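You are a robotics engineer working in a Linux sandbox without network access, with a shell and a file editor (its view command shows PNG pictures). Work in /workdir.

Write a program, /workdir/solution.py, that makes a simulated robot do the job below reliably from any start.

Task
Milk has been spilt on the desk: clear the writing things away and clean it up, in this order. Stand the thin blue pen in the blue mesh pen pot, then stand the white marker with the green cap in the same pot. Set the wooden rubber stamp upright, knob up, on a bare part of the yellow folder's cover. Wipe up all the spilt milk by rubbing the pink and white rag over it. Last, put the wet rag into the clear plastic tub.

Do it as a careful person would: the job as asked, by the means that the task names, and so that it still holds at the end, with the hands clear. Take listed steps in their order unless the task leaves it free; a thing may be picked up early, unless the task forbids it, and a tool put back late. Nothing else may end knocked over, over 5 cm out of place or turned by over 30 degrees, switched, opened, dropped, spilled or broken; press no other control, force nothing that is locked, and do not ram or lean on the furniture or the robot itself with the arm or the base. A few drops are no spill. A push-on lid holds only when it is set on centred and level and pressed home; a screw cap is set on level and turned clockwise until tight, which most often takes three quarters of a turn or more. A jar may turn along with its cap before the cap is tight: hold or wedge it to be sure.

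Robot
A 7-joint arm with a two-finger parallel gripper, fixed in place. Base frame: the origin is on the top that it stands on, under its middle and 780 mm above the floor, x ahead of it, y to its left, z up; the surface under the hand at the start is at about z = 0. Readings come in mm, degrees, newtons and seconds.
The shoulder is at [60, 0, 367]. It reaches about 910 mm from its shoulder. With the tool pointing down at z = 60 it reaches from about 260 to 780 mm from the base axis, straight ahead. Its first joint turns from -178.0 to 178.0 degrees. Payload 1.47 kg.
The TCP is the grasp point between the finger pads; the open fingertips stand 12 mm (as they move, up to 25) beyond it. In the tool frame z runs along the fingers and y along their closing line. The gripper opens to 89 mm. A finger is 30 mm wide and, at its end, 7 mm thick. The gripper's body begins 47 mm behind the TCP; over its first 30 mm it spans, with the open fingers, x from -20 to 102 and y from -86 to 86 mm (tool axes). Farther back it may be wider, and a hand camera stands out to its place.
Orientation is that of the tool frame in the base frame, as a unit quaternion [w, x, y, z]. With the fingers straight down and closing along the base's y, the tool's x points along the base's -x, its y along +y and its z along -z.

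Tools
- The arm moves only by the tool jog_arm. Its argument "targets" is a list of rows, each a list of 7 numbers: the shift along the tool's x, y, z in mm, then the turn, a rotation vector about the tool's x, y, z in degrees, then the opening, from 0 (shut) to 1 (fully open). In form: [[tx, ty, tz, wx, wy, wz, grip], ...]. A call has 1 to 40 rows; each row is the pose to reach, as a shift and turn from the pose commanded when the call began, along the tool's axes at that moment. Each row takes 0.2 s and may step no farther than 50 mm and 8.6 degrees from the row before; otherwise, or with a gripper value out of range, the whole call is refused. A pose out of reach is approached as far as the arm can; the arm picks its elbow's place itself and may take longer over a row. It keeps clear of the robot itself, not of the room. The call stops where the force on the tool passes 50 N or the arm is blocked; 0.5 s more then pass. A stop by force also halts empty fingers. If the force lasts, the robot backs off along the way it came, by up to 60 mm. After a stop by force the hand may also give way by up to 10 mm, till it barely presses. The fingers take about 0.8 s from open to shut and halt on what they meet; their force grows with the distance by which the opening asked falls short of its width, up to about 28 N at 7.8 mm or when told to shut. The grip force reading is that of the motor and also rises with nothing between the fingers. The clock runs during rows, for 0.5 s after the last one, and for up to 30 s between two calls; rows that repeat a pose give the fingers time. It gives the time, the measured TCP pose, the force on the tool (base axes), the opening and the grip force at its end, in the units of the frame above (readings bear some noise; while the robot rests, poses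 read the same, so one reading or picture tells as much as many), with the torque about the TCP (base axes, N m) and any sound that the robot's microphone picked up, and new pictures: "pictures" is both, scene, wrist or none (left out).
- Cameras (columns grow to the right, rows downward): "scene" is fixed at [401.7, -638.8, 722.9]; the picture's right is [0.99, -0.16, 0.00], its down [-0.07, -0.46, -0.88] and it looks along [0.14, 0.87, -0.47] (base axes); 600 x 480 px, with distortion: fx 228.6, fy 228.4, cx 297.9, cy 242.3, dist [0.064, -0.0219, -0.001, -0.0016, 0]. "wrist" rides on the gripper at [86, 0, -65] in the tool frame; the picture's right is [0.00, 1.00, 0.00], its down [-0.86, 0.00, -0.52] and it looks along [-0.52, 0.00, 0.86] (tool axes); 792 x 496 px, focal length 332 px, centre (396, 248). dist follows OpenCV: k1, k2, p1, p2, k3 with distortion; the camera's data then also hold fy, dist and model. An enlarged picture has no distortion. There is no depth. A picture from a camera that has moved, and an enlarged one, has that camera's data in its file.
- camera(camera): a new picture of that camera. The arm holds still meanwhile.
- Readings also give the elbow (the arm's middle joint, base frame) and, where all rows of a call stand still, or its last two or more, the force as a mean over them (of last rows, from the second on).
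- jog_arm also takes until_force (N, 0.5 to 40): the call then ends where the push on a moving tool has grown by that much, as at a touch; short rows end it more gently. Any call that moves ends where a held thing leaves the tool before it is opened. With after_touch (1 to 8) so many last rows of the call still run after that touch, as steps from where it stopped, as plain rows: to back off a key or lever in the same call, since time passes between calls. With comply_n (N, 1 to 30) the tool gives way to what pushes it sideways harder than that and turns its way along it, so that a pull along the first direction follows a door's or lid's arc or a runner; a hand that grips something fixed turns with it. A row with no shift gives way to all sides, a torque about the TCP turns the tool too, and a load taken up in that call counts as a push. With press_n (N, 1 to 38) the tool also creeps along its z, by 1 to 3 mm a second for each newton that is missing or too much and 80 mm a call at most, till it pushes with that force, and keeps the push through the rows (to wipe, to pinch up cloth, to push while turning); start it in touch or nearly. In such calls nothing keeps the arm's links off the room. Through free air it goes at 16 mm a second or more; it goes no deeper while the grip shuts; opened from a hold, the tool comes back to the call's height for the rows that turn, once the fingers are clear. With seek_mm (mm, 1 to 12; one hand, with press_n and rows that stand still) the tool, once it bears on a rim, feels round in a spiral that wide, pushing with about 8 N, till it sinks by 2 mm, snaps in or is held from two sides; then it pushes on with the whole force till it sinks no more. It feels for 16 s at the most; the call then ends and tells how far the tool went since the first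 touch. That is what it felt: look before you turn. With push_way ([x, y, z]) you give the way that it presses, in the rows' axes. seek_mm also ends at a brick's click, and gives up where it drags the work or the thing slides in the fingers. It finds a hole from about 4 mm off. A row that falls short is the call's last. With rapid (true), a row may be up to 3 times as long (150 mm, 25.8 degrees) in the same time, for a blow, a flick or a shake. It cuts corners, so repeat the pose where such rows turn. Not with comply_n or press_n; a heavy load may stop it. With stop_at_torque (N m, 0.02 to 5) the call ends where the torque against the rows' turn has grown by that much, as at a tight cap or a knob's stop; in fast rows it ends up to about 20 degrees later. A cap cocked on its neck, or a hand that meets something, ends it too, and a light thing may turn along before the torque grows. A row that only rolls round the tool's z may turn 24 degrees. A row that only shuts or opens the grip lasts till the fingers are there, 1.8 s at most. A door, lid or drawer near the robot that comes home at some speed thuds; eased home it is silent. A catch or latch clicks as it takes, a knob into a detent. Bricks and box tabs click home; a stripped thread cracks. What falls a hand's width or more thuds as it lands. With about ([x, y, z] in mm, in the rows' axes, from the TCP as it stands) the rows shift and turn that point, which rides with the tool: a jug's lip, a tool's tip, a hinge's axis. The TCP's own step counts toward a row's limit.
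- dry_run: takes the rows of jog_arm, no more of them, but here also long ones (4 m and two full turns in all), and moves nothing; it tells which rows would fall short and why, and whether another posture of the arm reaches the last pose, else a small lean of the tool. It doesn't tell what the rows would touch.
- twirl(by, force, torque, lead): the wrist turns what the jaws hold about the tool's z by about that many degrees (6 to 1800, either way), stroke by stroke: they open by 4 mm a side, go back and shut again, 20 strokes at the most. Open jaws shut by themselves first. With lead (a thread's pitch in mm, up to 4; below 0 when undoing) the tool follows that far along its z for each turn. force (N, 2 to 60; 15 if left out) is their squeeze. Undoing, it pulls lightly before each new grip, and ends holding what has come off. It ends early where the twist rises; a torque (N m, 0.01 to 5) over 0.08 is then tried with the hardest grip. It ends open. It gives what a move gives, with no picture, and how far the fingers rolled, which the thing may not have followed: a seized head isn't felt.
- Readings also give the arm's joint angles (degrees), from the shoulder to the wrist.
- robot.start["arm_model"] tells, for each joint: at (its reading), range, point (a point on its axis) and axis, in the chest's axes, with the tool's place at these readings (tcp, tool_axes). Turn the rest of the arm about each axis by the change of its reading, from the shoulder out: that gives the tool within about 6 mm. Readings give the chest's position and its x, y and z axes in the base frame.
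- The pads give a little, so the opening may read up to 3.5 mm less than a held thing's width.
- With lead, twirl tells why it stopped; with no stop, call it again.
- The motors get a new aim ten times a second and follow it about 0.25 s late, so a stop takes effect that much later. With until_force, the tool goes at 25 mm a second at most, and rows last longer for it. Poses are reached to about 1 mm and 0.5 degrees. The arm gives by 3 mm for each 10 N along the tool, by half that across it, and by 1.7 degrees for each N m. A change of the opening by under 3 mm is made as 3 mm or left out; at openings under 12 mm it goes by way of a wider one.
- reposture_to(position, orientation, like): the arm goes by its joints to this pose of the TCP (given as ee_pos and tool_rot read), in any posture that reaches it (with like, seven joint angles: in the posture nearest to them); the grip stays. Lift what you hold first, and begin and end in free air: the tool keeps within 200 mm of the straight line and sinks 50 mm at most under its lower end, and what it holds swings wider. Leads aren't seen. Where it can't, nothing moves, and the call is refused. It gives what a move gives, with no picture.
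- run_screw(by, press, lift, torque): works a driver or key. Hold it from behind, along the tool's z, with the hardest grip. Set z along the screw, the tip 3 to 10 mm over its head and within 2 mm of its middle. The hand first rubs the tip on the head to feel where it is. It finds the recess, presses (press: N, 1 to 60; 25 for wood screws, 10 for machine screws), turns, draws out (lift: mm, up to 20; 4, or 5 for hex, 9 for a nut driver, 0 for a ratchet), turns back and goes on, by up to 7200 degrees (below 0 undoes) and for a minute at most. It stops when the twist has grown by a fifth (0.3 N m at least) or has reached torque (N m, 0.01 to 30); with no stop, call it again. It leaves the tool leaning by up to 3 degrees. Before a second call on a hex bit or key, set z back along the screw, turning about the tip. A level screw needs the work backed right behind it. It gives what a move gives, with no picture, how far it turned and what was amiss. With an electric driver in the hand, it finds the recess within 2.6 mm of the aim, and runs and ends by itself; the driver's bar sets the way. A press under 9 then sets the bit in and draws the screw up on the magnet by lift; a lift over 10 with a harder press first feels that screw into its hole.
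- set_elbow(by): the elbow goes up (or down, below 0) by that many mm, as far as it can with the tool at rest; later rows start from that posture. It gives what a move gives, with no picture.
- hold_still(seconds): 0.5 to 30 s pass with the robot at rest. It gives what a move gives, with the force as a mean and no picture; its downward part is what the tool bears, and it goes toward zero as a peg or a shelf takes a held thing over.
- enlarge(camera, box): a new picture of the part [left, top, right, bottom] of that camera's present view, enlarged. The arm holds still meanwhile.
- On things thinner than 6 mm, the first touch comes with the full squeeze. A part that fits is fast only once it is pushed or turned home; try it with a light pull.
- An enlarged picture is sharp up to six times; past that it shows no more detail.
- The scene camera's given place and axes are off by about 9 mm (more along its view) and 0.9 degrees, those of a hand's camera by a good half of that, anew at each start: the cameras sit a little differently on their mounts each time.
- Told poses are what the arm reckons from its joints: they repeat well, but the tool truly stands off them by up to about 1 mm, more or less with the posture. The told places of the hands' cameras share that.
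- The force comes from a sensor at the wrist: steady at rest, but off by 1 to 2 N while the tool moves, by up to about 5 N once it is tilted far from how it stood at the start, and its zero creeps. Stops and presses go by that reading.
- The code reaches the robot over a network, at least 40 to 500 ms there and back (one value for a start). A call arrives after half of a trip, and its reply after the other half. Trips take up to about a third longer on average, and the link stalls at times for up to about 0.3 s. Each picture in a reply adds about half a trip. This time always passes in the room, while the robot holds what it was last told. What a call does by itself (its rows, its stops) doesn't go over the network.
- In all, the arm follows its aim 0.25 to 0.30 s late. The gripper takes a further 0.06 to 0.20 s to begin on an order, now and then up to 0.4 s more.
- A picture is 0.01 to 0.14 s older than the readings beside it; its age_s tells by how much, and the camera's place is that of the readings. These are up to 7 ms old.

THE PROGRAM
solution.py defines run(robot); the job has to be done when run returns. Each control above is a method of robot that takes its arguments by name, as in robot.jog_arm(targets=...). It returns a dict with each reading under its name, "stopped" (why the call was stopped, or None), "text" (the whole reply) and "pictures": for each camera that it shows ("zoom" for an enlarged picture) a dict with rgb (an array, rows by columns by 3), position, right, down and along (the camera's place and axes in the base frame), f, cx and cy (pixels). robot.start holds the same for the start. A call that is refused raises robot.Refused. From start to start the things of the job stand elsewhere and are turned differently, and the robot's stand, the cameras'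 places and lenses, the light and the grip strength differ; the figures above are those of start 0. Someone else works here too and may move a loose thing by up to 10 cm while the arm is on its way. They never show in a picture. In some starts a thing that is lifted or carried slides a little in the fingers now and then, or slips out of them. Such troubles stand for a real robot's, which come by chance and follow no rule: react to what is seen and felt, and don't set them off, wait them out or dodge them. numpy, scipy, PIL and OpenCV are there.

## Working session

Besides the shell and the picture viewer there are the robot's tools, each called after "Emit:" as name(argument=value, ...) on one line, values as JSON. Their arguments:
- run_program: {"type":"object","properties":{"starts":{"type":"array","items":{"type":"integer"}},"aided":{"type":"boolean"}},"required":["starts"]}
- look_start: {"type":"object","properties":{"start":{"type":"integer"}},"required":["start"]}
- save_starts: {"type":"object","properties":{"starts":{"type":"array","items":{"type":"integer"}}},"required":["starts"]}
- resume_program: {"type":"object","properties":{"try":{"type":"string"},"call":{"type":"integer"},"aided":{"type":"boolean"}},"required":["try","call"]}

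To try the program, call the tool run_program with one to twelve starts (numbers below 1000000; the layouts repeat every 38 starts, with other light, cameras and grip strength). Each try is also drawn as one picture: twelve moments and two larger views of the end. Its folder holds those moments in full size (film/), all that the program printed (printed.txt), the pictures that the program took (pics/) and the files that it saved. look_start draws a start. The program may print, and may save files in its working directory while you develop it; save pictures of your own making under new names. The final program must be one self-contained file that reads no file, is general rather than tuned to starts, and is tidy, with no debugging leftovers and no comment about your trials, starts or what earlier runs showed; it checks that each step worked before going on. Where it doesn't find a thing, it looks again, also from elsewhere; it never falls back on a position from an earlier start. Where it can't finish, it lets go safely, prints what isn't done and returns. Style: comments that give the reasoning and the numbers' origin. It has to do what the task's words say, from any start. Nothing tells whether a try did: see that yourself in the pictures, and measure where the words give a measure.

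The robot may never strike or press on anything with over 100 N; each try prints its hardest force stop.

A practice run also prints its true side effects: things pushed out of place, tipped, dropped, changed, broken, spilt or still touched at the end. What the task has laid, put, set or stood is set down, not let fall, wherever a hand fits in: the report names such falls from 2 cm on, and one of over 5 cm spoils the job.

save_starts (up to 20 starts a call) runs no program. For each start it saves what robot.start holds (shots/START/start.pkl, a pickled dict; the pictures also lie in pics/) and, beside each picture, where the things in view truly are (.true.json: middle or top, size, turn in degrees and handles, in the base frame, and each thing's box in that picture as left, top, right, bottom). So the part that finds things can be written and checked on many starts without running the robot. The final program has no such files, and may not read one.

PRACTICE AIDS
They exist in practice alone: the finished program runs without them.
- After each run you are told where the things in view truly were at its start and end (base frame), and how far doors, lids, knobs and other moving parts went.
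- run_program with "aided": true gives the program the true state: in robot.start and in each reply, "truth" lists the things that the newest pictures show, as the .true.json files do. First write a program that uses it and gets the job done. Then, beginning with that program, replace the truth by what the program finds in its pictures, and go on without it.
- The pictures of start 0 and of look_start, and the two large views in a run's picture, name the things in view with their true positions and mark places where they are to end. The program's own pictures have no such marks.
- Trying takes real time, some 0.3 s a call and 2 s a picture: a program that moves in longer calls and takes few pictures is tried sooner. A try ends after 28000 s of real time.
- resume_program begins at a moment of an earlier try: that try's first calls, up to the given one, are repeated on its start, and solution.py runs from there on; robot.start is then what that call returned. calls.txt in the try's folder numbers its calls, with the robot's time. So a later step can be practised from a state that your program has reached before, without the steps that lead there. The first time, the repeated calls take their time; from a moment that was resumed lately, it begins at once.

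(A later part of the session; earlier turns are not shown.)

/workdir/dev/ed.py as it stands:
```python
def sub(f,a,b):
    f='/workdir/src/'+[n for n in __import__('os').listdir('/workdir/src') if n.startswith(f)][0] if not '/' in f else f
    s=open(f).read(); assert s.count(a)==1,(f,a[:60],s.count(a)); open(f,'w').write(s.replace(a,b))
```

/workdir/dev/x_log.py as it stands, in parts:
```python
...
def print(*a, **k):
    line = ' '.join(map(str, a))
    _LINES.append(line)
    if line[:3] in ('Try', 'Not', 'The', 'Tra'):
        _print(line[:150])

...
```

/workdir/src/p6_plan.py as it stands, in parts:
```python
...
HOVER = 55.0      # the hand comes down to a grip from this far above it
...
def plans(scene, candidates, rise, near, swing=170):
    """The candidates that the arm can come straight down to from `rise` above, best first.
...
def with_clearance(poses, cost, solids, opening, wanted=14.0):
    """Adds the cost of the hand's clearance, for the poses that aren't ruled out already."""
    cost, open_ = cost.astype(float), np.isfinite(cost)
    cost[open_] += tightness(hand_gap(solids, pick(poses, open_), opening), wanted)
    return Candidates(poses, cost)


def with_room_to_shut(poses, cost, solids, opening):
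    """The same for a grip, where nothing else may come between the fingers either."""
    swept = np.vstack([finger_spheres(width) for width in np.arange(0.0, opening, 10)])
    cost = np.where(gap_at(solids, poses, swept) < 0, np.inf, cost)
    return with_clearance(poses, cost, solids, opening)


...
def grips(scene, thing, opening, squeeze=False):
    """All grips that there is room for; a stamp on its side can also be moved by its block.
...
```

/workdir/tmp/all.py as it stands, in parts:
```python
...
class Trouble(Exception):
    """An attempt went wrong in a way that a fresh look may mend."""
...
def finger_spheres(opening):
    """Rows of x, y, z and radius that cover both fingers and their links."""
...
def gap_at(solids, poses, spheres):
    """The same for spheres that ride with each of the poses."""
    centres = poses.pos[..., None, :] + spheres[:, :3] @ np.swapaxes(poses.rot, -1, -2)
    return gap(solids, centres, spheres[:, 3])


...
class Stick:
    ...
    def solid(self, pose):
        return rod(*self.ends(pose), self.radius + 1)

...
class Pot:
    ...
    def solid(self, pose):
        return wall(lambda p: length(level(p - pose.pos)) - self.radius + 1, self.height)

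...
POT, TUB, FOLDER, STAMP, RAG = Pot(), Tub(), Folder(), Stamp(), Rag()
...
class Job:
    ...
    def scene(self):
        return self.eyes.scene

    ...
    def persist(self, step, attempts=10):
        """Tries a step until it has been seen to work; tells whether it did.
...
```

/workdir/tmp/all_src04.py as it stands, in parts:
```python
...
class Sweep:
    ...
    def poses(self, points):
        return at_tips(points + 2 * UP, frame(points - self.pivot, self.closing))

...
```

```bash
cd /workdir && cat src/p2* && cat dev/t_random.py dev/t_plan.py dev/ed.py
```

```text
# ----------------------------------------------------------------------------------
# Moving the arm
# ----------------------------------------------------------------------------------

# The robot's own stand, measured in wrist pictures: a raised plate on a round foot,
# the arm's column, and a pole behind it.
STAND = [block(np.array([0.0, 53.0, 82.0]), np.eye(3), np.array([135.0, 176.0, 16.0])),
         drum(np.zeros(3), 115, 70), drum(SHOULDER, 64, 112), drum(SHOULDER, 55, 300),
         drum(np.array([-104.0, 179.0]), 35, 1200)]
NO_LOAD = np.zeros((0, 4))
GIVE = 0.3      # mm for each newton, as stated for the arm


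class Arm:
    """The robot's tools, spoken to in base-frame poses and in millimetres of opening."""

    def __init__(self, robot):
        self.robot = robot
        self.reply = robot.start
        self.opening = FULL_OPENING      # as last asked
        self.load = NO_LOAD              # spheres round the held thing, in tool axes
        self.limp = False                # whether they hang straight down instead
        self.idle_force = 0.0            # what the sensor last read upward in free air

    @property
    def pose(self):
        w, x, y, z = self.reply["tool_rot"]
        return Pose(np.array(self.reply["ee_pos"], float),
                    Rotation.from_quat([x, y, z, w]).as_matrix())

    @property
    def joints(self):
        return np.array(self.reply["joint angles"], float)

    @property
    def width(self):
        return self.reply["gripper_width"]

    def waypoints(self, path, step, step_angle=7.0):
        """Poses along straight lines from here through the path, at most a step apart."""
        legs = []
        for a, b in zip([self.pose, *path], path):
            angle = math.degrees(Rotation.from_matrix(a.rot.T @ b.rot).magnitude())
            count = max(1, math.ceil(max(length(b.pos - a.pos) / step, angle / step_angle)))
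            legs.append(between(a, b, np.arange(1, count + 1) / count))
        return joined(legs)

    def rows(self, origin, poses):
        local = compose(invert(origin), poses)
        return np.column_stack([local.pos, Rotation.from_matrix(local.rot).as_rotvec(degrees=True),
                                np.full(len(local.pos), self.opening / FULL_OPENING)]).tolist()

    def follow(self, *path, speed=170, **options):
        """Moves through the poses; tells whether nothing stopped it. A row lasts 0.2 s."""
        origin, poses = self.pose, self.waypoints(path, 0.2 * speed)
        for begin in range(0, len(poses.pos), 40):
            part = pick(poses, slice(begin, begin + 40))
            self.reply = self.robot.jog_arm(targets=self.rows(origin, part), **options)
            if self.reply["stopped"]:
                return False
            origin = pick(part, -1)
        return True

    def go(self, *path, **options):
        """Like follow, where the last pose has to be reached."""
        if not self.follow(*path, **options):
            raise Trouble("the arm was stopped: " + self.reply["stopped"])
        if length(self.pose.pos - path[-1].pos) > 10:
            raise Trouble("the arm fell short of its aim")

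    def allows(self, path):
        """Whether the robot itself finds nothing against going through the poses."""
        rows = self.rows(self.pose, self.waypoints(path, 100, 30))
        return "would fall short" not in self.robot.dry_run(targets=rows)

    def way_up(self, rise):
        """Straight up; but beside its stand the robot rises only while it also moves outward."""
        ways = [[shifted(self.pose, aside + z * UP) for z in (min(rise, 50), rise)]
                for aside in np.outer([0, 15, 30], unit(level(self.pose.pos)))]
        return next(filter(self.allows, ways), ways[0])

    def can_follow(self, path, solids, room):
        """Whether the arm gets through the poses, keeping its links so far from everything."""
        poses = self.waypoints(path, 25)
        clearance = link_gap(solids, tracked(self.joints, poses), poses)
        return clearance.min() >= room and self.allows(path)

    def touch_down(self, pose, beyond):
        """Sinks to the pose, or a little beyond, until the fingers bear on something.

        The last millimetres go at 5 mm/s, since a stop takes effect 0.25 s late. Then the tool
        rises again by as much as it has been bent. Returns how far above the pose it ends.
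        """
        self.idle_force = self.rest()[2]
        if self.follow(shifted(pose, 4 * UP), speed=25, until_force=5):
            self.follow(shifted(pose, -beyond * UP), speed=5, until_force=3.5)
        push = self.rest()[2] - self.idle_force
        if push > 2:
            self.follow(shifted(self.pose, GIVE * (push - 0.5) * UP))
        return self.pose.pos[2] - pose.pos[2]

    def set_down(self, pose):
        """Lowers the load until it is borne; tells whether that is within 12 mm of the pose.

        The folders rest on a keyboard, whose keys begin to give at under 1 N. So little shows
        only at rest, where readings scatter by 0.12 N; the last stretch is therefore made in
        half millimetres, each ending in rows that stand still.
        """
        if not self.follow(shifted(pose, 12 * UP), speed=25, until_force=5):
            return False
        free = [self.rest(1.0)[2]]
        while self.pose.pos[2] > pose.pos[2] - 12 and len(free) < 60:
            step = self.rows(self.pose, pick(shifted(self.pose, -0.5 * UP), None))
            self.reply = self.robot.jog_arm(targets=4 * step)
            force, limit = self.reply["ft_force"][2], np.median(free) + 0.35
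            if self.reply["stopped"] or (force > limit and self.rest(1.0)[2] > limit):
                return True
            free.append(force)
        return False

    def wipe(self, poses, solids):
        """Slides the tips through the poses at their present height, pressing down with 6 N."""
        for begin in range(0, len(poses.pos), 18):
            part, here = pick(poses, slice(begin, begin + 18)), self.pose
            heights = here.pos[2] - tip_drop(here.rot, 0.0) + tip_drop(part.rot, 0.0)
            path = [Pose(at_height(pos, z), rot) for pos, rot, z in zip(*part, heights)]
            if not self.can_follow(path, solids, 3):
                raise Trouble("the arm would come too near to something while wiping")
            if not self.follow(*path, speed=125, press_n=max(6 + self.idle_force, 1.0),
                               push_way=(-UP @ here.rot).tolist()):
                raise Trouble("the arm was stopped: " + self.reply["stopped"])

    def set_jaws(self, opening):
        self.opening = min(opening, FULL_OPENING)
        self.reply = self.robot.jog_arm(targets=[[0] * 6 + [self.opening / FULL_OPENING]])

    def rest(self, seconds=0.5):
        """Waits, and gives the mean force on the tool."""
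        self.reply = self.robot.hold_still(seconds=seconds)
        return np.array(self.reply["ft_force"], float)

    def clearance(self, poses, solids):
        """For each pose, the least distance of the hand and its load from solids and desk."""
        solids = solids + [desk]
        clearance = gap_at(solids, poses, np.vstack([finger_spheres(self.width), BODY_SPHERES]))
        if len(self.load):
            riding = Pose(poses.pos, np.eye(3)) if self.limp else poses
            clearance = np.minimum(clearance, gap_at(solids, riding, self.load))
        return clearance

    def way_gap(self, postures, solids):
        """The least clearance of arm, hand and load as the joints go through the postures."""
        poses, links = forward(np.vstack([np.linspace(a, b, 16)
                                          for a, b in zip(postures, postures[1:])]))
        return min(*self.clearance(poses, solids), *gap(solids + [desk], links, LINK_RADII))

    def travel(self, goal, solids):
        """Goes to a posture by the joints; tells whether there was a way.

        Where need be, the shoulder lifts the hand over things, or the upper arm leans forward,
        away from the pole, while the elbow lifts the hand.
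        """
        start, ways = self.joints, [[self.joints, goal]]
        for size, (shoulder, elbow) in itertools.product((8, 16, 26, 38), ((-1, 0), (1, -1.3))):
            detour = size * np.array([0, shoulder, 0, elbow, 0, 0, 0])
            ways += [[start, start + share * (goal - start) + detour, goal]
                     for share in (0.5, 0.25, 0.75)]
            ways += [[start, start + detour, goal + detour, goal]]
        enough = min(30, self.way_gap([start, start], solids), self.way_gap([goal, goal], solids))
        best, best_gap = None, min(enough, 4) - 2
        for way in ways:
            clearance = self.way_gap(way, solids)
            if clearance > best_gap + (0 if best is None else 4):
                best, best_gap = way, clearance
            if best_gap > enough - 4:
                break
        return best is not None and all(self.take_posture(joints, solids) for joints in best[1:])

    def take_posture(self, joints, solids):
        """Turns all joints evenly. If the robot refuses, its tool is led along the same curve."""
        path = list(map(Pose, *forward(np.linspace(self.joints, joints, 13)[1:])[0]))
        x, y, z, w = Rotation.from_matrix(path[-1].rot).as_quat().tolist()
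        try:
            self.reply = self.robot.reposture_to(position=path[-1].pos.tolist(),
                                                 orientation=[w, x, y, z], like=joints.tolist())
        except self.robot.Refused:
            if not self.can_follow(path, solids, 10):
                return False
            self.follow(*path)
        if self.reply["stopped"]:
            raise Trouble("the arm was stopped: " + self.reply["stopped"])
        return True

    def come_over(self, plan, rise, height, solids):
        """Goes straight over a plan's pose: up at `height` if it can, else at least by `rise`."""
        above = between(shifted(plan.pose, rise * UP),
                        Pose(at_height(plan.pose.pos, height), plan.pose.rot), np.linspace(0, 1, 6))
        postures = tracked(plan.joints, above)
        room = np.minimum(link_gap(solids, postures, above), self.clearance(above, solids))
        free = postures[np.minimum.accumulate(room) > 0]
        if len(free) and self.travel(free[-1], solids) and self.can_follow([plan.pose], solids, 0):
            return True
        return self.travel(plan.joints, solids)

    def carry(self, plan, rise, solids):
        """Takes the load to `rise` over a plan's pose on straight lines, which stay over the desk.

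        It goes no higher than it must to pass everything by 18 mm. Where the arm can't follow
        such lines and then come down, it goes by the joints. Tells whether there was a way.
        """
        start, goal = self.pose, shifted(plan.pose, rise * UP)
        enough = min(18, self.clearance(start, solids), self.clearance(goal, solids)) - 2
        for height in max(start.pos[2], goal.pos[2]) + np.arange(0, 160, 25):
            path = [Pose(at_height(end.pos, height), end.rot) for end in (start, goal)] + [goal]
            if self.clearance(self.waypoints(path, 12), solids).min() >= enough \
                    and self.can_follow(path + [plan.pose], solids, 15):
                self.go(*path)
                return True
        return self.travel(plan.joints, solids) and self.can_follow([plan.pose], solids, 0)
# share of random resting places from which a thing can be taken
import sys; sys.path.insert(0,'dev')
from t_plan import *
from multiprocessing import Pool
exec(os.environ.get('PATCH',''))
def one(seed):
    rng=np.random.default_rng(seed); i=seed%38
    try: S=scene_of(layout(i))
    except KeyError: return None
    mode=sys.argv[1]
    k=int(os.environ.get('K',2)) if mode in('tub','wall') else seed//38%3
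    th,dest=((PEN,into_pot),(MARKER,into_pot),(STAMP,onto_cover))[k]
    for earlier in (PEN,MARKER)[:k]:
        S.poses[earlier]=Pose(S.poses[POT].pos+[0,0,73],turn(UP,rng.uniform(0,360))@turn([0,1,0],15.))
    old=S.poses.pop(th); goal=S.poses[POT].pos if k<2 else S.in_room(100,0)
    for _ in range(20000):
        lying=k<2 or rng.random()<0.75
        rot=turn(UP,rng.uniform(0,360))@(turn([1,0,0],90.) if lying else np.eye(3))
        if mode=='tub': c=S.poses[TUB].pos+S.poses[TUB].rot@(rng.uniform(-1,1,3)*[60,40,0])
        elif mode=='wall': c=S.poses[TUB].pos+S.poses[TUB].rot@(rng.uniform(-1,1,3)*[150,125,0])
        else: c=level(old.pos+rng.random()*(goal-old.pos))+rng.normal(size=3)*[55,55,0]
        intub=TUB.beyond_rim(S.poses[TUB],c)<0
        pos=c+(th.radius*lying+4*intub)*UP-(39*rot[:,2]*lying if k==2 else 0)
        p=Pose(pos,rot); sp=carried(p,th.spheres)
        if mode=='wall' and gap([TUB.solid(S.poses[TUB])],sp[:,:3],sp[:,3])>1: continue
        if gap(S.solids(),sp[:,:3],sp[:,3])>float(os.environ.get("NEAR",5 if intub else 1)) and lookup(S.top.astype(np.float32),S.chart.cell(level(sp[:,:3]))).min()>.5 and length(level(c-S.poses[POT].pos))>45: break
    else: return None
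    S.poses[th]=p
    J=Job(FakeRobot); J.eyes.scene=S
    near={t.name:float(gap([t.solid(q)],sp[:,:3],sp[:,3])) for t,q in S.poses.items() if t is not th}; near['fix']=float(gap(S.fixtures,sp[:,:3],sp[:,3]))
    n=min(near,key=near.get)
    T=S.poses[TUB]; story=f' in tub axes {np.round((c-T.pos)@T.rot)[:2]} dir {bearing(rot[:,2]@T.rot):.0f} '; cost=np.inf
    for _ in range(3):
        try: plan,o=J.choose_grip(th,dest)
        except Trouble: story+=f' nogrip({np.isfinite(grips(S,th,2*th.radius+13).cost).sum()})'; break
        grip=compose(invert(plan.pose),S.poses.pop(th)); story+=f" s{angle_between(grip.rot[:,2],-UP):.0f}c{plan.cost:.0f}"
        if plans(S,dest(S,th,grip,2*th.radius+20),th.rise,plan.joints,90): cost=plan.cost; break
        e=plans(S,aside(S,th,grip,2*th.radius+20),th.rise,plan.joints,90)
        if not e: story+=' noaside'; break
        S.poses[th]=compose(e[0].pose,grip); story+=f" aside{'U' if S.poses[th].rot[2,2]>.5 else 'L'}{e[0].cost:.0f}"
    return seed,th.name,bool(lying),bool(intub),round(float(cost),1),n,round(near[n]),round(float(length(level(c)))),story
if __name__=='__main__':
    with Pool(int(os.environ.get('J',2))) as P: R=[r for r in P.map(one,eval(sys.argv[2]),1) if r]
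    for name in ('pen','marker','stamp'):
        for intub in (False,True):
            r=[x for x in R if x[1]==name and x[3]==intub]
            if r: print(name,'tub' if intub else 'desk',len(r),'none',sum(np.isinf(x[4]) for x in r),'over 15:',sum(15<x[4]<np.inf for x in r))
    if len(sys.argv)>3:
        for x in R:
            if np.isinf(x[4]) or sys.argv[3]=='all': print(*x)
# plan grips and put-downs on all 38 layouts from the truth
import sys; sys.path.insert(0,'dev')
from lib import *
import json
def layout(i):
    T={}
    for f in glob.glob(f'shots/{i}/**/*.true.json',recursive=True):
        d=json.load(open(f))
        for t in (d if isinstance(d,list) else d.get('things',d)): T[t['name']]=t
    return T
def scene_of(T):
    f=T['yellow folder']; F=Pose(np.array(f['centre'])+[1,3,2.],turn(UP,f['yaw'])@turn([1,0,0],6.)); S=Scene(F)
    lie=lambda t,o:Pose(np.array(t['centre'],float),turn(UP,t['yaw']+o)@turn([0,1,0],90.))
    up=lambda t,o:Pose(level(t['centre']),turn(UP,t['yaw']+o))
    S.poses.update({PEN:lie(T['pen'],0),MARKER:lie(T['marker pen'],180),POT:up(T['pen pot'],0),TUB:up(T['clear tub'],90),STAMP:up(T['rubber stamp'],0)})
    loc=(S.chart.points-S.room.pos)@S.room.rot
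    S.bare=S.chart.depth((np.abs(loc[...,:2]-[103,0])<[72,122]).all(-1)).astype(np.float32)
    D=turn(UP,f['yaw']-6); S.milk=length(S.chart.points-level(f['centre'])-D@[217,-325,0])<62
    S.rag=(np.abs((S.chart.points-level(f['centre'])-D@[264,-151,0])@D)[...,:2]<72).all(-1)
    S.top=S.in_range&(((S.chart.points-level(f['centre']))@D)[...,1]>-483)&(((S.chart.points-level(f['centre']))@D)[...,0]<345)
    return S
class FakeRobot:
    camera=lambda camera:{'pictures':{'scene':None}}
    start={'joint angles':[0,-10,0,90,0,60,0],'gripper_width':88.8}
if __name__=='__main__':
  for i in map(int,sys.argv[1:]) if len(sys.argv)>1 else range(38):
    T=layout(i)
    try: S=scene_of(T)
    except KeyError as e: print(i,'missing',e); continue
    J=Job(FakeRobot); J.eyes.scene=S; J.eyes.fixed=pickle.load(open(f'shots/{i}/start.pkl','rb'))['pictures']['scene']; line=f'{i:2d} '; t0=time.time()
    for th,dest in ((PEN,into_pot),(MARKER,into_pot),(STAMP,onto_cover)):
        try: p,o=J.choose_grip(th,dest)
        except Trouble as e: line+=f'{th.name} FAIL | '; continue
        grip=compose(invert(p.pose),S.poses.pop(th)); O=plans(S,dest(S,th,grip,2*th.radius+20),th.rise,p.joints,90); e=J.eyes.in_plain_view(O,th.rise); blk=f'b{J.eyes.blocking(O[0],th.rise):.1f}>{J.eyes.blocking(e,th.rise):.1f}'
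        S.poses[th]=compose(e.pose,grip); R=p.pose.rot
        line+=f"{th.name[:3]} c{p.cost:.1f}+{e.cost:.1f}{'U' if R[2,0]>0 else 'D'} dq{np.abs(e.joints-p.joints).max():.0f} {blk}| "
    if os.environ.get('SHORT'): print(line,flush=True); pickle.dump({t.name:p for t,p in S.poses.items()},open(f'tmp/poses{i}.pkl','wb')); continue
    r=plans(S,pinches(S,70),HOVER,J.arm.joints); t=plans(S,into_tub(S,RAG,None,40),190,J.arm.joints)
    line+=f"rag c{r[0].cost:.1f} t{angle_between(r[0].pose.rot[:,2],-UP):.0f} " if r else 'rag FAIL '
    line+=f"tub c{t[0].cost:.1f} " if t else 'tub FAIL '
    print(line,f'{time.time()-t0:.0f}s',flush=True)
def sub(f,a,b):
    f='/workdir/src/'+[n for n in __import__('os').listdir('/workdir/src') if n.startswith(f)][0] if not '/' in f else f
    s=open(f).read(); assert s.count(a)==1,(f,a[:60],s.count(a)); open(f,'w').write(s.replace(a,b))
```

```bash
cd /workdir && cat > tmp/e1.py <<'EOF'
import sys; sys.path.insert(0,'/workdir/dev')
from ed import sub
sub('p6', '''def with_room_to_shut(poses, cost, solids, opening):
    """The same for a grip, where nothing else may come between the fingers either."""
    swept = np.vstack([finger_spheres(width) for width in np.arange(0.0, opening, 10)])
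    cost = np.where(gap_at(solids, poses, swept) < 0, np.inf, cost)
    return with_clearance(poses, cost, solids, opening)
''', '''def shuts_freely(poses, solids, opening):
    """Whether nothing else comes between the fingers, as they shut from this opening."""
    swept = np.vstack([finger_spheres(width) for width in np.arange(0.0, opening, 10)])
    return gap_at(solids, poses, swept) >= 0
''')
sub('p6', '''    solids = scene.solids(thing, *([FOLDER] if ground > 6 else []))
    cost = with_room_to_shut(poses, cost, solids, opening - 10 * squeeze)
    if squeeze and TUB in scene.poses:
        tub = TUB.solid(scene.poses[TUB])
        solids = scene.solids(thing, TUB, FOLDER) + [lambda p: tub(p) + BRUSH]
    return with_clearance(poses, cost, solids, opening)
''', '''    ignored = [thing] + [FOLDER] * int(ground > 6)      # the folder may be what it lies on
    solids = scene.solids(*ignored)
    cost[~shuts_freely(poses, solids, opening - 10 * squeeze)] = np.inf
    if squeeze and TUB in scene.poses:
        tub = TUB.solid(scene.poses[TUB])
        solids = scene.solids(TUB, *ignored) + [lambda p: tub(p) + BRUSH]
    return with_clearance(poses, cost, solids, opening)
''')
sub('p6', '''    return with_room_to_shut(poses, cost, scene.solids(), opening)
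''', '''    cost[~shuts_freely(poses, scene.solids(), opening)] = np.inf
    return with_clearance(poses, cost, scene.solids(), opening)
''')
sub('p6', '''HOVER = 55.0      # the hand comes down to a grip from this far above it
''', '''HOVER = 55.0            # the hand comes down to a grip from this far above it
BRUSH = 4.0             # how far a finger may push the light tub aside, where there is no other way
''')
sub('p8', '''        for margin, narrowness in ((22, 0.0), (13, 1.5)):
            opening = 2 * thing.radius + margin
            options = plans(scene, grips(scene, thing, opening), HOVER, self.arm.joints)
''', '''        for margin, narrowness, squeeze, enough in ((22, 0.0, False, 5), (13, 1.5, False, np.inf),
                                                    (8, 0.0, True, np.inf)):
            opening = 2 * thing.radius + margin
            options = plans(scene, grips(scene, thing, opening, squeeze), HOVER, self.arm.joints)
''')
sub('p8', '''            if least < 5:
                break
''', '''            if least < enough:
                break
''')
sub('p8', '''pose, opening) < 0:
            raise Trouble(f"something has come into the way of the {thing.name}")''', '''pose, opening) < -BRUSH:
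            raise Trouble(f"something has come into the way of the {thing.name}")''')
sub('p5', '''        self.first_survey = []
''', '''        self.first_survey = []               # shows what the desk was like before anything fell
''')
EOF
python tmp/e1.py && dev/build.sh && cat dev/build.sh dev/lib.py | head -40 && nproc && (NEAR=0 python dev/t_random.py tub '[29,34,46,48]' all)
```

```text
2450 solution.py
#!/bin/bash
# build solution.py from the parts, plus optional dev add-ons
cd /workdir && cat src/p*.py "$@" > solution.py && python3 -m py_compile solution.py && wc -l solution.py
import glob,pickle,time,os,sys
sys.path.insert(0,'/workdir/dev')
from mont import mont
_src=''.join(open(f).read() for f in sorted(glob.glob('/workdir/src/p*.py')))
open('/workdir/tmp/all.py','w').write(_src)
exec(compile(_src,'/workdir/tmp/all.py','exec'))
np.set_printoptions(precision=2,suppress=True,linewidth=170)
SURV=[73,41,40,46,50,56,58,66,45,61,72,59]
CAST={73:(0,-.06),41:(0,-.08),40:(.04,0),46:(.03,-.07),50:(.04,-.06),56:(-.07,-.13),58:(.02,-.04),66:(.02,-.11),45:(.08,.02),61:(.05,-.04),72:(0,-.03),59:(.04,-.04)}
def survey(n,cal=True):
    T,P=pickle.load(open(f'/workdir/runs/009_start{n}/survey.pkl','rb'))
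    V=[]
    for p in P:
        if V and length(V[-1].told_place-p['position'])<3: continue
        R=np.stack([p[k] for k in ('right','down','along')],-1)@frame([-0.517,0.0,0.856],np.array([-0.856,0.0,-0.517])).T; V.append(View(p,finger_outlines(Pose(p['position']-R@CAMERA_PLACE,R),88.8)))
    if cal:
        f=f'/workdir/tmp/cal{n}.npy'
        if not os.path.exists(f): np.save(f,calibrate(V,heading(T['yellow folder']['yaw']-6.)*550)[0])
        cast=np.array(CAST[n])
        for v in V: v.correct(np.load(f),cast)
    return T,V
def runlog(prefix):
    run=sorted(glob.glob(f'/workdir/runs/{prefix}'))[-1]
    return [e for e in pickle.load(open(run+'/log.pkl','rb')) if not isinstance(e[2],str)]
def pic(L,n,cam=None):
    P=L[n][2]['pictures']; p=P[cam] if cam else next(iter(P.values()))
    return dict(p,rgb=cv2.imdecode(p['rgb'],1))
def state(L,n):
    while 'ee_pos' not in L[n][2]: n-=1
    return L[n][2]
def pose_at(L,n):
    r=state(L,n); w,x,y,z=r['tool_rot']; return Pose(np.array(r['ee_pos'],float),Rotation.from_quat([x,y,z,w]).as_matrix())
def truth_at(L,n):
    T={}
    for e in L[:n+1]:
        for t in e[2].get('truth') or []: T[t['name']]=t
    return T
2
stamp tub 4 none 0 over 15: 2
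29 stamp True True 9.4 tub 8 240  in tub axes [-28.  -9.] dir -4  s70c9
34 stamp True True 18.0 tub 1 385  in tub axes [-26.  18.] dir 46  s80c18
46 stamp True True 1.1 tub 1 472  in tub axes [-21. -20.] dir -40  s85c14 asideL20 s50c1
48 stamp True True 16.0 tub 7 438  in tub axes [-14.  16.] dir 32  s60c16
```

```bash
cd /workdir && export OMP_NUM_THREADS=1 && time (NEAR=0 timeout 550 python dev/t_random.py tub 'range(76)' x)
```

```text
stamp tub 76 none 0 over 15: 6
real	2m27.662s
user	4m39.184s
sys	0m9.348s
```

```bash
cd /workdir && export OMP_NUM_THREADS=1 && time (NEAR=-1 timeout 570 python dev/t_random.py wall 'range(76)' x)
```

```text
stamp desk 44 none 4 over 15: 0
stamp tub 32 none 1 over 15: 0
5 stamp True False inf tub -1 406  in tub axes [ 7. 59.] dir -91  nogrip(0)
19 stamp True True inf tub 1 574  in tub axes [-61. -38.] dir 86  nogrip(0)
25 stamp True False inf tub 1 225  in tub axes [ 73. -64.] dir -157  nogrip(0)
51 stamp True False inf tub -1 345  in tub axes [ 65. -87.] dir -166  nogrip(0)
62 stamp True False inf tub 0 388  in tub axes [63. 79.] dir -24  nogrip(0)
real	2m48.818s
user	5m18.147s
sys	0m12.226s
```

```bash
cd /workdir && export OMP_NUM_THREADS=1 && time (K=1 NEAR=-1 timeout 570 python dev/t_random.py wall 'range(60)' x); cat dev/x_drop.py dev/x_stages.py
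```

```text
marker desk 54 none 0 over 15: 0
marker tub 6 none 0 over 15: 0


# ---- development add-on: stages a dropped thing, to try the recovery from there ----
_LAYOUTS = {(550, -91): 0, (451, -81): 1, (580, 38): 2, (405, -429): 3, (402, -412): 4, (443, -87): 5, (445, -74): 6, (247, -371): 7, (567, -13): 8, (641, -20): 9, (393, -408): 10, (523, -95): 11, (679, 15): 12, (605, 15): 13, (583, -53): 14, (597, 0): 15, (491, -77): 16, (606, -8): 17, (488, -84): 18, (226, -353): 19, (623, 21): 20, (414, -69): 21, (474, -77): 22, (641, -38): 23, (526, -84): 24, (530, -74): 25, (500, -88): 26, (605, -65): 29, (405, 432): 28, (464, -85): 30, (284, -420): 31, (553, 7): 32, (455, -100): 33, (395, -82): 34, (416, -83): 35, (530, -88): 36, (403, -82): 37}

def _spot(scene, where):
    tub = scene.poses[TUB]
    return {'tub': tub.pos, 'rim': tub.pos + tub.rot @ [0, 55, 0], 'wall': tub.pos + tub.rot @ [0, -85, 0], 'pot': scene.poses[POT].pos,
            'milk': scene.chart.points[scene.milk].mean(0), 'rag': scene.chart.points[scene.rag].mean(0),
            'paper': scene.in_room(-50, -50), 'cover': scene.in_room(100, -50), 'edge': scene.in_room(40, -185)}[where]
_bring = Job.bring_over
def _dropping(self, destination, target, opening):
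    if _stage and self.held.name == _stage[0]:
        arm, where = self.arm, _stage[1]
        _stage.clear()
        middle = np.zeros(3) if self.held is RAG else _centre(self.held, compose(arm.pose, self.grip)) - arm.pose.pos
        rot, spot = arm.pose.rot, _spot(self.scene, where) - level(middle)
        high = 300 if self.held is RAG else 230
        arm.go(*arm.way_up(high - arm.pose.pos[2]))
        rot = turn(UP, bearing(spot) - bearing(arm.pose.pos)) @ rot
        spot = _spot(self.scene, where) - level(rot @ arm.pose.rot.T @ middle)
        arm.go(Pose(at_height(spot, high), rot))
        if self.held is not RAG:
            arm.follow(Pose(at_height(spot, 150), rot), until_force=4)
        arm.set_jaws(FULL_OPENING)
        arm.rest(2.0)
        raise Trouble(f'STAGED {self.held.name} over {where}')
    return _bring(self, destination, target, opening)
Job.bring_over = _dropping
_stage, _whole = [], _run
def _staged(robot):
    job = Job(robot)
    job.persist(lambda: None)
    pot = job.scene.poses[POT].pos[:2]
    number = _LAYOUTS[min(_LAYOUTS, key=lambda key: length(pot - key))]
    _stage.extend(_STAGES[number])
    steps = {'pen': [job.stand_pen], 'marker': [job.stand_marker], 'stamp': [job.set_stamp], 'rag': [job.stand_pen, job.stand_marker, job.wipe_milk, job.stow_rag]}[_stage[0]]
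    print('The steps:', *_stage, [job.persist(step) for step in steps])
_run = _staged
_STAGES = {9: ('marker', 'milk'), 13: ('marker', 'rim')}
real	5m12.419s
user	9m55.956s
sys	0m14.046s
```

```bash
cd /workdir && cat dev/x_log.py && dev/build.sh dev/x_log.py && sed -n 160,178p runs/040_start5032/calls.txt | cut -c1-170
```

```text
# ---- development add-on: logs calls, compares estimates with the truth, saves replies ----
import pickle, time, traceback
_NAMES = {PEN: ('pen', 0), MARKER: ('marker pen', 0), POT: ('pen pot', 0), TUB: ('clear tub', 90), STAMP: ('rubber stamp', 0)}
_TRUTH, _LOG, _LINES, _print = {}, [], [], print
def print(*a, **k):
    line = ' '.join(map(str, a))
    _LINES.append(line)
    if line[:3] in ('Try', 'Not', 'The', 'Tra'):
        _print(line[:150])

np.set_printoptions(precision=1, suppress=True, linewidth=200)


class _Spy:
    def __init__(self, robot):
        self._r, self.start, self.Refused, self.n = robot, robot.start, robot.Refused, 0
        self._keep('start', {}, robot.start)

    def _keep(self, name, kw, r):
        d = dict(r)
        d['pictures'] = {k: dict(p, rgb=cv2.imencode('.png', np.asarray(p['rgb'], np.uint8))[1]) for k, p in (r.get('pictures') or {}).items() }
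        _LOG.append((name, kw, d))
        for t in r.get('truth') or []:
            old = _TRUTH.get(t['name'])
            if old is not None and length(np.array(old['centre']) - t['centre']) > 4 and t['name'] in ('pen', 'pen pot', 'marker pen', 'clear tub', 'rubber stamp', 'yellow folder'):
                print(f"      TRUTH {t['name']} {old['centre']} -> {t['centre']}")
            _TRUTH[t['name']] = t

    def __getattr__(self, name):
        def call(**kw):
            try:
                r = getattr(self._r, name)(**kw)
            except self.Refused as e:
                print(f'   ? {name} REFUSED {e}')
                _LOG.append((name, kw, str(e)))
                raise
            self.n += 1
            self._keep(name, kw, r)
            extra = {k: v for k, v in kw.items() if k not in ('targets', 'position', 'orientation', 'like', 'camera')}
            if 'ee_pos' in r and name not in ('camera', 'dry_run'):
                print(f"  {self.n:3d} t{r.get('t', 0):.0f} {name[:7]} {len(kw.get('targets', [])) or ''} {extra or ''} {np.array(r['ee_pos'])} F{np.array(r['ft_force'])} w{r['gripper_width']} {(r['stopped'] or '')[:90]} {r.get('sound') or r.get('sounds') or ''}")
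            else:
                print(f"  {self.n:3d} {name} {r.get('would fall short', '')}")
            return r
        return call


def _centre(thing, pose):
    return pose.pos + {POT: 49, TUB: 30, STAMP: 39}.get(thing, 0) * pose.rot[:, 2]

_best = Scene.best_fit
def _logged_best(self, thing, views):
    t0 = time.process_time()
    best = _best(self, thing, views)
    t = _TRUTH.get(_NAMES[thing][0])
    text = ''
    if best.pose is not None:
        centre = _centre(thing, best.pose)
        text = f"at {centre} z{np.round(best.pose.rot[:, 2], 2).tolist()}" + (f" err {centre - t['centre']}" if t else '')
    print(f"      fit {thing.name} {len(views)}v {best.score:.2f} {text} {time.process_time() - t0:.1f}s")
    return best
Scene.best_fit = _logged_best

_moved = Scene.has_moved
def _logged_moved(self, thing, close, fixed):
    out = _moved(self, thing, close, fixed)
    if out:
        text = ''
        if thing is not FOLDER:
            pose = pick(self.poses[thing], None)
            text = f"{[(round(float(score(thing, pose, [v])[0]), 2), round(float(share_in_view(thing, pose, v)[0]), 2)) for v in close + fixed]} change {[round(float(change_since(thing, pose, v, self.earlier[thing])[0]), 2) for v in fixed if self.earlier.get(thing)]}"
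            t = _TRUTH.get(_NAMES[thing][0])
            text += f" err {_centre(thing, self.poses[thing]) - t['centre']}" if t else ''
        print(f"      MOVED {thing.name} {text}")
    return out
Scene.has_moved = _logged_moved

_measure = Job.measure_grip
def _logged_measure(self, views):
    before = self.grip
    _measure(self, views)
    if self.held is RAG: return
    thing, tool = self.held, self.arm.pose
    t = _TRUTH.get(_NAMES[thing][0])
    views = [v.showing_load() for v in views]
    self.scene.prepare(thing, views)
    P = pick(compose(tool, self.grip), None)
    each = [(score(thing, P, [v]), share_in_view(thing, P, v)) for v in views]
    print(f"      grip {thing.name} {_centre(thing, self.grip)} z{np.round(self.grip.rot[:, 2], 2).tolist()} {[(round(float(a[0]), 2), round(float(b[0]), 2)) for a, b in each]}" + (f" truth {(t['centre'] - tool.pos) @ tool.rot}" if t else '') + (f' REGRIP from {_centre(thing, before)}' if before is not self.grip else ''))
Job.measure_grip = _logged_measure

_seen = Scene.milk_seen
def _logged_seen(self, views):
    out = _seen(self, views)
    print('      milk seen', len(views), 'views', [(self.chart.points[p].mean(0)[:2].round().tolist(), int(self.chart.area(p))) for p in patches(out)])
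    return out
Scene.milk_seen = _logged_seen

_strokes = Sweep.strokes
def _logged_strokes(self, area, angle):
    out = _strokes(self, area, angle)
    lean = self.poses(self.hub).rot[:, 2]
    print(f"      strokes {len(out)} hub {self.hub} tilt {angle_between(lean, -UP):.0f} az {bearing(lean):.0f} joints {self.joints.round()} drawn in {length(out[1:-1] - zigzag(area, angle)).max():.0f}")
    return out
Sweep.strokes = _logged_strokes

_right = Eyes.set_right
def _logged_right(self, camera, views, mount, cast, agreeing):
    print('      calibration', camera, np.round(mount, 2).tolist(), np.round(cast.astype(float), 2).tolist(), agreeing)
    _right(self, camera, views, mount, cast, agreeing)
Eyes.set_right = _logged_right

for _class, _names in ((Eyes, ['survey']), (Job, ['take', 'put', 'choose_grip', 'recover', 'pinch_rag', 'rub', 'stow_rag', 'set_aside'])):
    for _name in _names:
        def _wrap(f, _name=_name):
            def g(self, *a, **k):
                print(f"== {_name} {' '.join(getattr(x, 'name', '') for x in a)}")
                out = f(self, *a, **k)
                if _name == 'survey':
                    area = lambda m: None if m is None else f'{self.scene.chart.points[m].mean(0)} {m.sum() * 6.25:.0f}'
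                    print('      milk', area(self.scene.milk), 'rag', area(self.scene.rag))
                if _name == 'choose_grip':
                    print(f"      cost {out[0].cost:.1f} opening {out[1]} tilt {angle_between(out[0].pose.rot[:, 2], -UP):.0f} joints {np.round(out[0].joints)}")
                return out
            return g
        setattr(_class, _name, _wrap(getattr(_class, _name)))

_recover = Job.recover
def _traced_recover(self):
    import sys
    if not isinstance(sys.exc_info()[1], Trouble):
        print(traceback.format_exc())
    _recover(self)
Job.recover = _traced_recover

_run = run
def run(robot):
    t0 = time.process_time()
    try:
        _run(_Spy(robot))
    except Exception:
        print(traceback.format_exc()); _print(traceback.format_exc()[-600:])
    finally:
        print('cpu', time.process_time() - t0)
        open('log.txt', 'w').write('\n'.join(_LINES) + '\n')
        pickle.dump(_LOG, open('log.pkl', 'wb'))
2598 solution.py
160 243.6 s hold_still
161 245.0 s jog_arm
162 245.1 s dry_run
163 246.5 s jog_arm
164 246.5 s camera
165 246.7 s enlarge
166 247.6 s dry_run
167 250.3 s jog_arm
168 251.5 s jog_arm
169 251.5 s dry_run
170 252.9 s jog_arm
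171 254.5 s jog_arm
172 256.8 s reposture_to
173 256.9 s camera
174 258.4 s reposture_to
175 258.5 s camera
176 258.6 s enlarge
177 262.4 s reposture_to
178 262.5 s camera
```

Emit:
resume_program(try="040_start5032", call=171)

```text
start 5032: the program ran to its end; ended at 778 s after 375 calls; force stops 0; side effects: stamp tipped; picture: runs/041_start5032/film.png
truly, at the start (base frame, mm): pen middle [702.0, -39.0, 5.0], turned 11.0 degrees; pen pot middle [491.0, -77.0, 49.0], turned 20.0 degrees; marker pen middle [625.0, 134.0, 9.0], turned -22.0 degrees; rubber stamp middle [198.0, 29.0, 39.0], turned 30.0 degrees; yellow folder middle [553.0, 370.0, 25.0], turned 6.0 degrees; pink rag middle [817.0, 219.0, 8.0], its own corners [[751.0, 137.0, 1.0], [873.0, 185.0, 1.0], [892.0, 296.0, 5.0], [740.0, 297.0, 1.0]], 46% lying open; clear tub middle [450.0, 70.0, 30.0], turned 0.0 degrees; computer case middle [275.0, 544.0, 145.0], turned -5.0 degrees; small bubble wrap scrap middle [205.0, 315.0, 18.0], its own corners [[190.0, 261.0, 10.0], [258.0, 296.0, 29.0], [219.0, 368.0, 7.0], [152.0, 331.0, 3.0]], 95% lying open; near video lead plug middle [319.0, 337.0, 8.0], turned -98.0 degrees; near lead connector middle [232.0, 304.0, 9.0], turned -84.0 degrees; near lead plug middle [267.0, 259.0, 20.0], turned 125.0 degrees; far lead connector middle [351.0, 349.0, 9.0], turned -92.0 degrees; crumpled plastic bag middle [262.0, 246.0, 4.0], its own corners [[159.0, 159.0, 7.0], [348.0, 169.0, 0.0], [366.0, 330.0, 1.0], [166.0, 328.0, 0.0]], 80% lying open; far power lead middle [304.0, 420.0, 6.0]; far lead plug middle [325.0, 429.0, 20.0], turned 150.0 degrees
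truly, at the end (base frame, mm): pen middle [488.0, -80.0, 63.0], turned 51.0 degrees; pen pot middle [491.0, -77.0, 49.0], turned 20.0 degrees; marker pen middle [509.0, -88.0, 72.0], turned -107.0 degrees; rubber stamp middle [375.0, 124.0, 16.0], turned 126.0 degrees; yellow folder middle [553.0, 370.0, 25.0], turned 6.0 degrees; pink rag middle [817.0, 219.0, 8.0], its own corners [[751.0, 137.0, 1.0], [873.0, 185.0, 1.0], [892.0, 296.0, 5.0], [740.0, 297.0, 1.0]], 46% lying open; clear tub middle [457.0, 71.0, 30.0], turned -4.0 degrees; near lead plug middle [267.0, 259.0, 20.0], turned 125.0 degrees; near power lead middle [246.0, 236.0, 6.0]; crumpled plastic bag middle [262.0, 246.0, 4.0], its own corners [[159.0, 159.0, 7.0], [348.0, 169.0, 0.0], [366.0, 330.0, 1.0], [166.0, 328.0, 0.0]], 80% lying open; near lead connector middle [232.0, 304.0, 9.0], turned -84.0 degrees; near video lead plug middle [319.0, 337.0, 8.0], turned -98.0 degrees; small bubble wrap scrap middle [205.0, 315.0, 18.0], its own corners [[190.0, 261.0, 10.0], [258.0, 296.0, 29.0], [219.0, 368.0, 7.0], [152.0, 331.0, 3.0]], 95% lying open; far lead connector middle [351.0, 349.0, 9.0], turned -92.0 degrees; video lead middle [446.0, 307.0, 4.0]; top paper sheet middle [485.0, 339.0, 26.0], its own corners [[399.0, 224.0, 14.0], [594.0, 244.0, 16.0], [572.0, 454.0, 37.0], [377.0, 433.0, 35.0]], 100% lying open
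truly, parts that move: lower blue folder cover turns from 0 (shut) to 178 (open) degrees: -0 at the start, -0 to -0 on the way, -0 at the end; upper blue folder cover turns from 0 (shut) to 178 (open) degrees: -0 at the start, -0 to -0 on the way, -0 at the end; yellow folder cover turns from 0 (shut) to 178 (open) degrees: -0 at the start, -0 to -0 on the way, -0 at the end; down key slides from 0 (shut) to 3 (open) mm: -0 at the start, -0 to -0 on the way, -0 at the end; computer power button slides from 0 (shut) to 2 (open) mm: -0 at the start, -0 to -0 on the way, -0 at the end; left key slides from 0 (shut) to 3 (open) mm: -0 at the start, -0 to -0 on the way, -0 at the end; right ctrl key slides from 0 (shut) to 3 (open) mm: -0 at the start, -0 to -0 on the way, -0 at the end
Trying again: the pen is nowhere to be seen
Trying again: the pen is nowhere to be seen
Trying again: the pen is nowhere to be seen
Trying again: the pen is nowhere to be seen
Trying again: the pen is nowhere to be seen
Trying again: the pen is nowhere to be seen
Trying again: the pen is nowhere to be seen
Trying again: the pen is nowhere to be seen
Trying again: the pen is nowhere to be seen
Trying again: the pen is nowhere to be seen
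Not done: stand the pen in the pot; stand the marker in the pot; set the stamp on the folder; wipe up the milk; put the rag into the tub
```

Emit:
run_program(starts=[5032,5040])

```text
start 5032: the program ran to its end; ended at 472 s after 317 calls; force stops 0; side effects: none; picture: runs/042_start5032/film.png
truly, at the start (base frame, mm): pen middle [702.0, -39.0, 5.0], turned 11.0 degrees; pen pot middle [491.0, -77.0, 49.0], turned 20.0 degrees; marker pen middle [625.0, 134.0, 9.0], turned -22.0 degrees; rubber stamp middle [198.0, 29.0, 39.0], turned 30.0 degrees; yellow folder middle [553.0, 370.0, 25.0], turned 6.0 degrees; pink rag middle [817.0, 219.0, 8.0], its own corners [[751.0, 137.0, 1.0], [873.0, 185.0, 1.0], [892.0, 296.0, 5.0], [740.0, 297.0, 1.0]], 46% lying open; clear tub middle [450.0, 70.0, 30.0], turned 0.0 degrees; computer case middle [275.0, 544.0, 145.0], turned -5.0 degrees; small bubble wrap scrap middle [205.0, 315.0, 18.0], its own corners [[190.0, 261.0, 10.0], [258.0, 296.0, 29.0], [219.0, 368.0, 7.0], [152.0, 331.0, 3.0]], 95% lying open; near video lead plug middle [319.0, 337.0, 8.0], turned -98.0 degrees; near lead connector middle [232.0, 304.0, 9.0], turned -84.0 degrees; near lead plug middle [267.0, 259.0, 20.0], turned 125.0 degrees; far lead connector middle [351.0, 349.0, 9.0], turned -92.0 degrees; crumpled plastic bag middle [262.0, 246.0, 4.0], its own corners [[159.0, 159.0, 7.0], [348.0, 169.0, 0.0], [366.0, 330.0, 1.0], [166.0, 328.0, 0.0]], 80% lying open; far power lead middle [304.0, 420.0, 6.0]; far lead plug middle [325.0, 429.0, 20.0], turned 150.0 degrees
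truly, at the end (base frame, mm): pen middle [475.0, -96.0, 74.0], turned 49.0 degrees; pen pot middle [491.0, -77.0, 49.0], turned 20.0 degrees; marker pen middle [488.0, -88.0, 68.0], turned -95.0 degrees; rubber stamp middle [667.0, 321.0, 62.0], turned -171.0 degrees; yellow folder middle [553.0, 370.0, 25.0], turned 6.0 degrees; pink rag middle [461.0, 66.0, 22.0], its own corners [[409.0, 110.0, 7.0], [471.0, 28.0, 5.0], [449.0, 48.0, 5.0], [488.0, 73.0, 6.0]], 15% lying open; clear tub middle [450.0, 70.0, 30.0], turned 0.0 degrees; near power lead middle [246.0, 236.0, 6.0]; near lead plug middle [267.0, 259.0, 20.0], turned 125.0 degrees; crumpled plastic bag middle [262.0, 246.0, 4.0], its own corners [[159.0, 159.0, 7.0], [348.0, 169.0, 0.0], [366.0, 330.0, 1.0], [166.0, 328.0, 0.0]], 80% lying open; video lead middle [446.0, 307.0, 4.0]; near lead connector middle [232.0, 304.0, 9.0], turned -84.0 degrees; near video lead plug middle [319.0, 337.0, 8.0], turned -98.0 degrees; top paper sheet middle [486.0, 339.0, 26.0], its own corners [[399.0, 224.0, 14.0], [594.0, 244.0, 16.0], [572.0, 454.0, 37.0], [377.0, 433.0, 35.0]], 100% lying open; bottom paper sheet middle [487.0, 338.0, 25.0], its own corners [[396.0, 226.0, 14.0], [592.0, 239.0, 15.0], [578.0, 449.0, 36.0], [382.0, 436.0, 35.0]], 100% lying open; middle paper sheet middle [485.0, 340.0, 26.0], its own corners [[402.0, 222.0, 14.0], [596.0, 248.0, 17.0], [567.0, 457.0, 37.0], [373.0, 431.0, 35.0]], 100% lying open
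truly, parts that move: computer power button slides from 0 (shut) to 2 (open) mm: -0 at the start, -0 to -0 on the way, -0 at the end; lower blue folder cover turns from 0 (shut) to 178 (open) degrees: -0 at the start, -0 to -0 on the way, -0 at the end; upper blue folder cover turns from 0 (shut) to 178 (open) degrees: -0 at the start, -0 to -0 on the way, -0 at the end; yellow folder cover turns from 0 (shut) to 178 (open) degrees: -0 at the start, -0 to -0 on the way, -0 at the end; left key slides from 0 (shut) to 3 (open) mm: -0 at the start, -0 to -0 on the way, -0 at the end; right ctrl key slides from 0 (shut) to 3 (open) mm: -0 at the start, -0 to -0 on the way, 0 at the end; down key slides from 0 (shut) to 3 (open) mm: -0 at the start, -0 to -0 on the way, -0 at the end; up key slides from 0 (shut) to 3 (open) mm: -0 at the start, -0 to -0 on the way, -0 at the end
Trying again: the pen is no longer where it was
Trying again: the arm was stopped: stopped in row 12: the held thing left the tool; the commanded pose is now the measured one
The job is done.

start 5040: the program ran to its end; ended at 408 s after 274 calls; force stops 0; side effects: none; picture: runs/042_start5040/film.png
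truly, at the start (base frame, mm): pen middle [827.0, -62.0, 5.0], turned -30.0 degrees; pen pot middle [526.0, -84.0, 49.0], turned 28.0 degrees; marker pen middle [698.0, 37.0, 9.0], turned 62.0 degrees; rubber stamp middle [340.0, -50.0, 39.0], turned 23.0 degrees; yellow folder middle [603.0, 370.0, 25.0], turned 6.0 degrees; pink rag middle [867.0, 219.0, 8.0], its own corners [[801.0, 137.0, 1.0], [923.0, 185.0, 1.0], [942.0, 296.0, 5.0], [790.0, 297.0, 1.0]], 46% lying open; clear tub middle [302.0, 61.0, 30.0], turned -87.0 degrees
truly, at the end (base frame, mm): pen middle [513.0, -105.0, 73.0], turned 42.0 degrees; pen pot middle [526.0, -84.0, 49.0], turned 28.0 degrees; marker pen middle [542.0, -71.0, 72.0], turned 132.0 degrees; rubber stamp middle [706.0, 315.0, 62.0], turned 124.0 degrees; yellow folder middle [603.0, 370.0, 25.0], turned 6.0 degrees; pink rag middle [285.0, 65.0, 21.0], its own corners [[272.0, 38.0, 7.0], [292.0, 34.0, 5.0], [289.0, 86.0, 5.0], [289.0, 91.0, 7.0]], 16% lying open; clear tub middle [302.0, 61.0, 30.0], turned -86.0 degrees; near power lead middle [296.0, 236.0, 6.0]; near lead plug middle [317.0, 259.0, 20.0], turned 125.0 degrees; crumpled plastic bag middle [312.0, 246.0, 4.0], its own corners [[209.0, 159.0, 7.0], [398.0, 169.0, 0.0], [416.0, 330.0, 1.0], [216.0, 328.0, 0.0]], 80% lying open; near lead connector middle [282.0, 304.0, 9.0], turned -84.0 degrees; small bubble wrap scrap middle [255.0, 315.0, 18.0], its own corners [[240.0, 261.0, 10.0], [308.0, 296.0, 29.0], [269.0, 368.0, 7.0], [202.0, 331.0, 3.0]], 95% lying open; near video lead plug middle [369.0, 337.0, 8.0], turned -98.0 degrees; video lead middle [496.0, 307.0, 4.0]; far lead connector middle [401.0, 349.0, 9.0], turned -92.0 degrees; top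 paper sheet middle [535.0, 339.0, 26.0], its own corners [[449.0, 224.0, 14.0], [644.0, 244.0, 16.0], [622.0, 454.0, 37.0], [427.0, 433.0, 35.0]], 100% lying open
truly, parts that move: computer power button slides from 0 (shut) to 2 (open) mm: -0 at the start, -0 to -0 on the way, -0 at the end; lower blue folder cover turns from 0 (shut) to 178 (open) degrees: -0 at the start, -0 to -0 on the way, -0 at the end; upper blue folder cover turns from 0 (shut) to 178 (open) degrees: -0 at the start, -0 to -0 on the way, -0 at the end; yellow folder cover turns from 0 (shut) to 178 (open) degrees: -0 at the start, -0 to -0 on the way, -0 at the end; left key slides from 0 (shut) to 3 (open) mm: -0 at the start, -0 to -0 on the way, -0 at the end; right ctrl key slides from 0 (shut) to 3 (open) mm: -0 at the start, -0 to 0.6 on the way, 0 at the end; down key slides from 0 (shut) to 3 (open) mm: -0 at the start, -0 to -0 on the way, -0 at the end; right key slides from 0 (shut) to 3 (open) mm: -0 at the start, -0 to -0 on the way, -0 at the end
The job is done.
```

```bash
cd /workdir && cat > dev/x_only.py <<'EOF'


# ---- development add-on: only the stamp's step ----
def _only(robot):
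    job = Job(robot)
    print('The steps:', job.persist(job.set_stamp, 6))
_run = _only
EOF
dev/build.sh dev/x_log.py dev/x_only.py
```

```text
2605 solution.py
```

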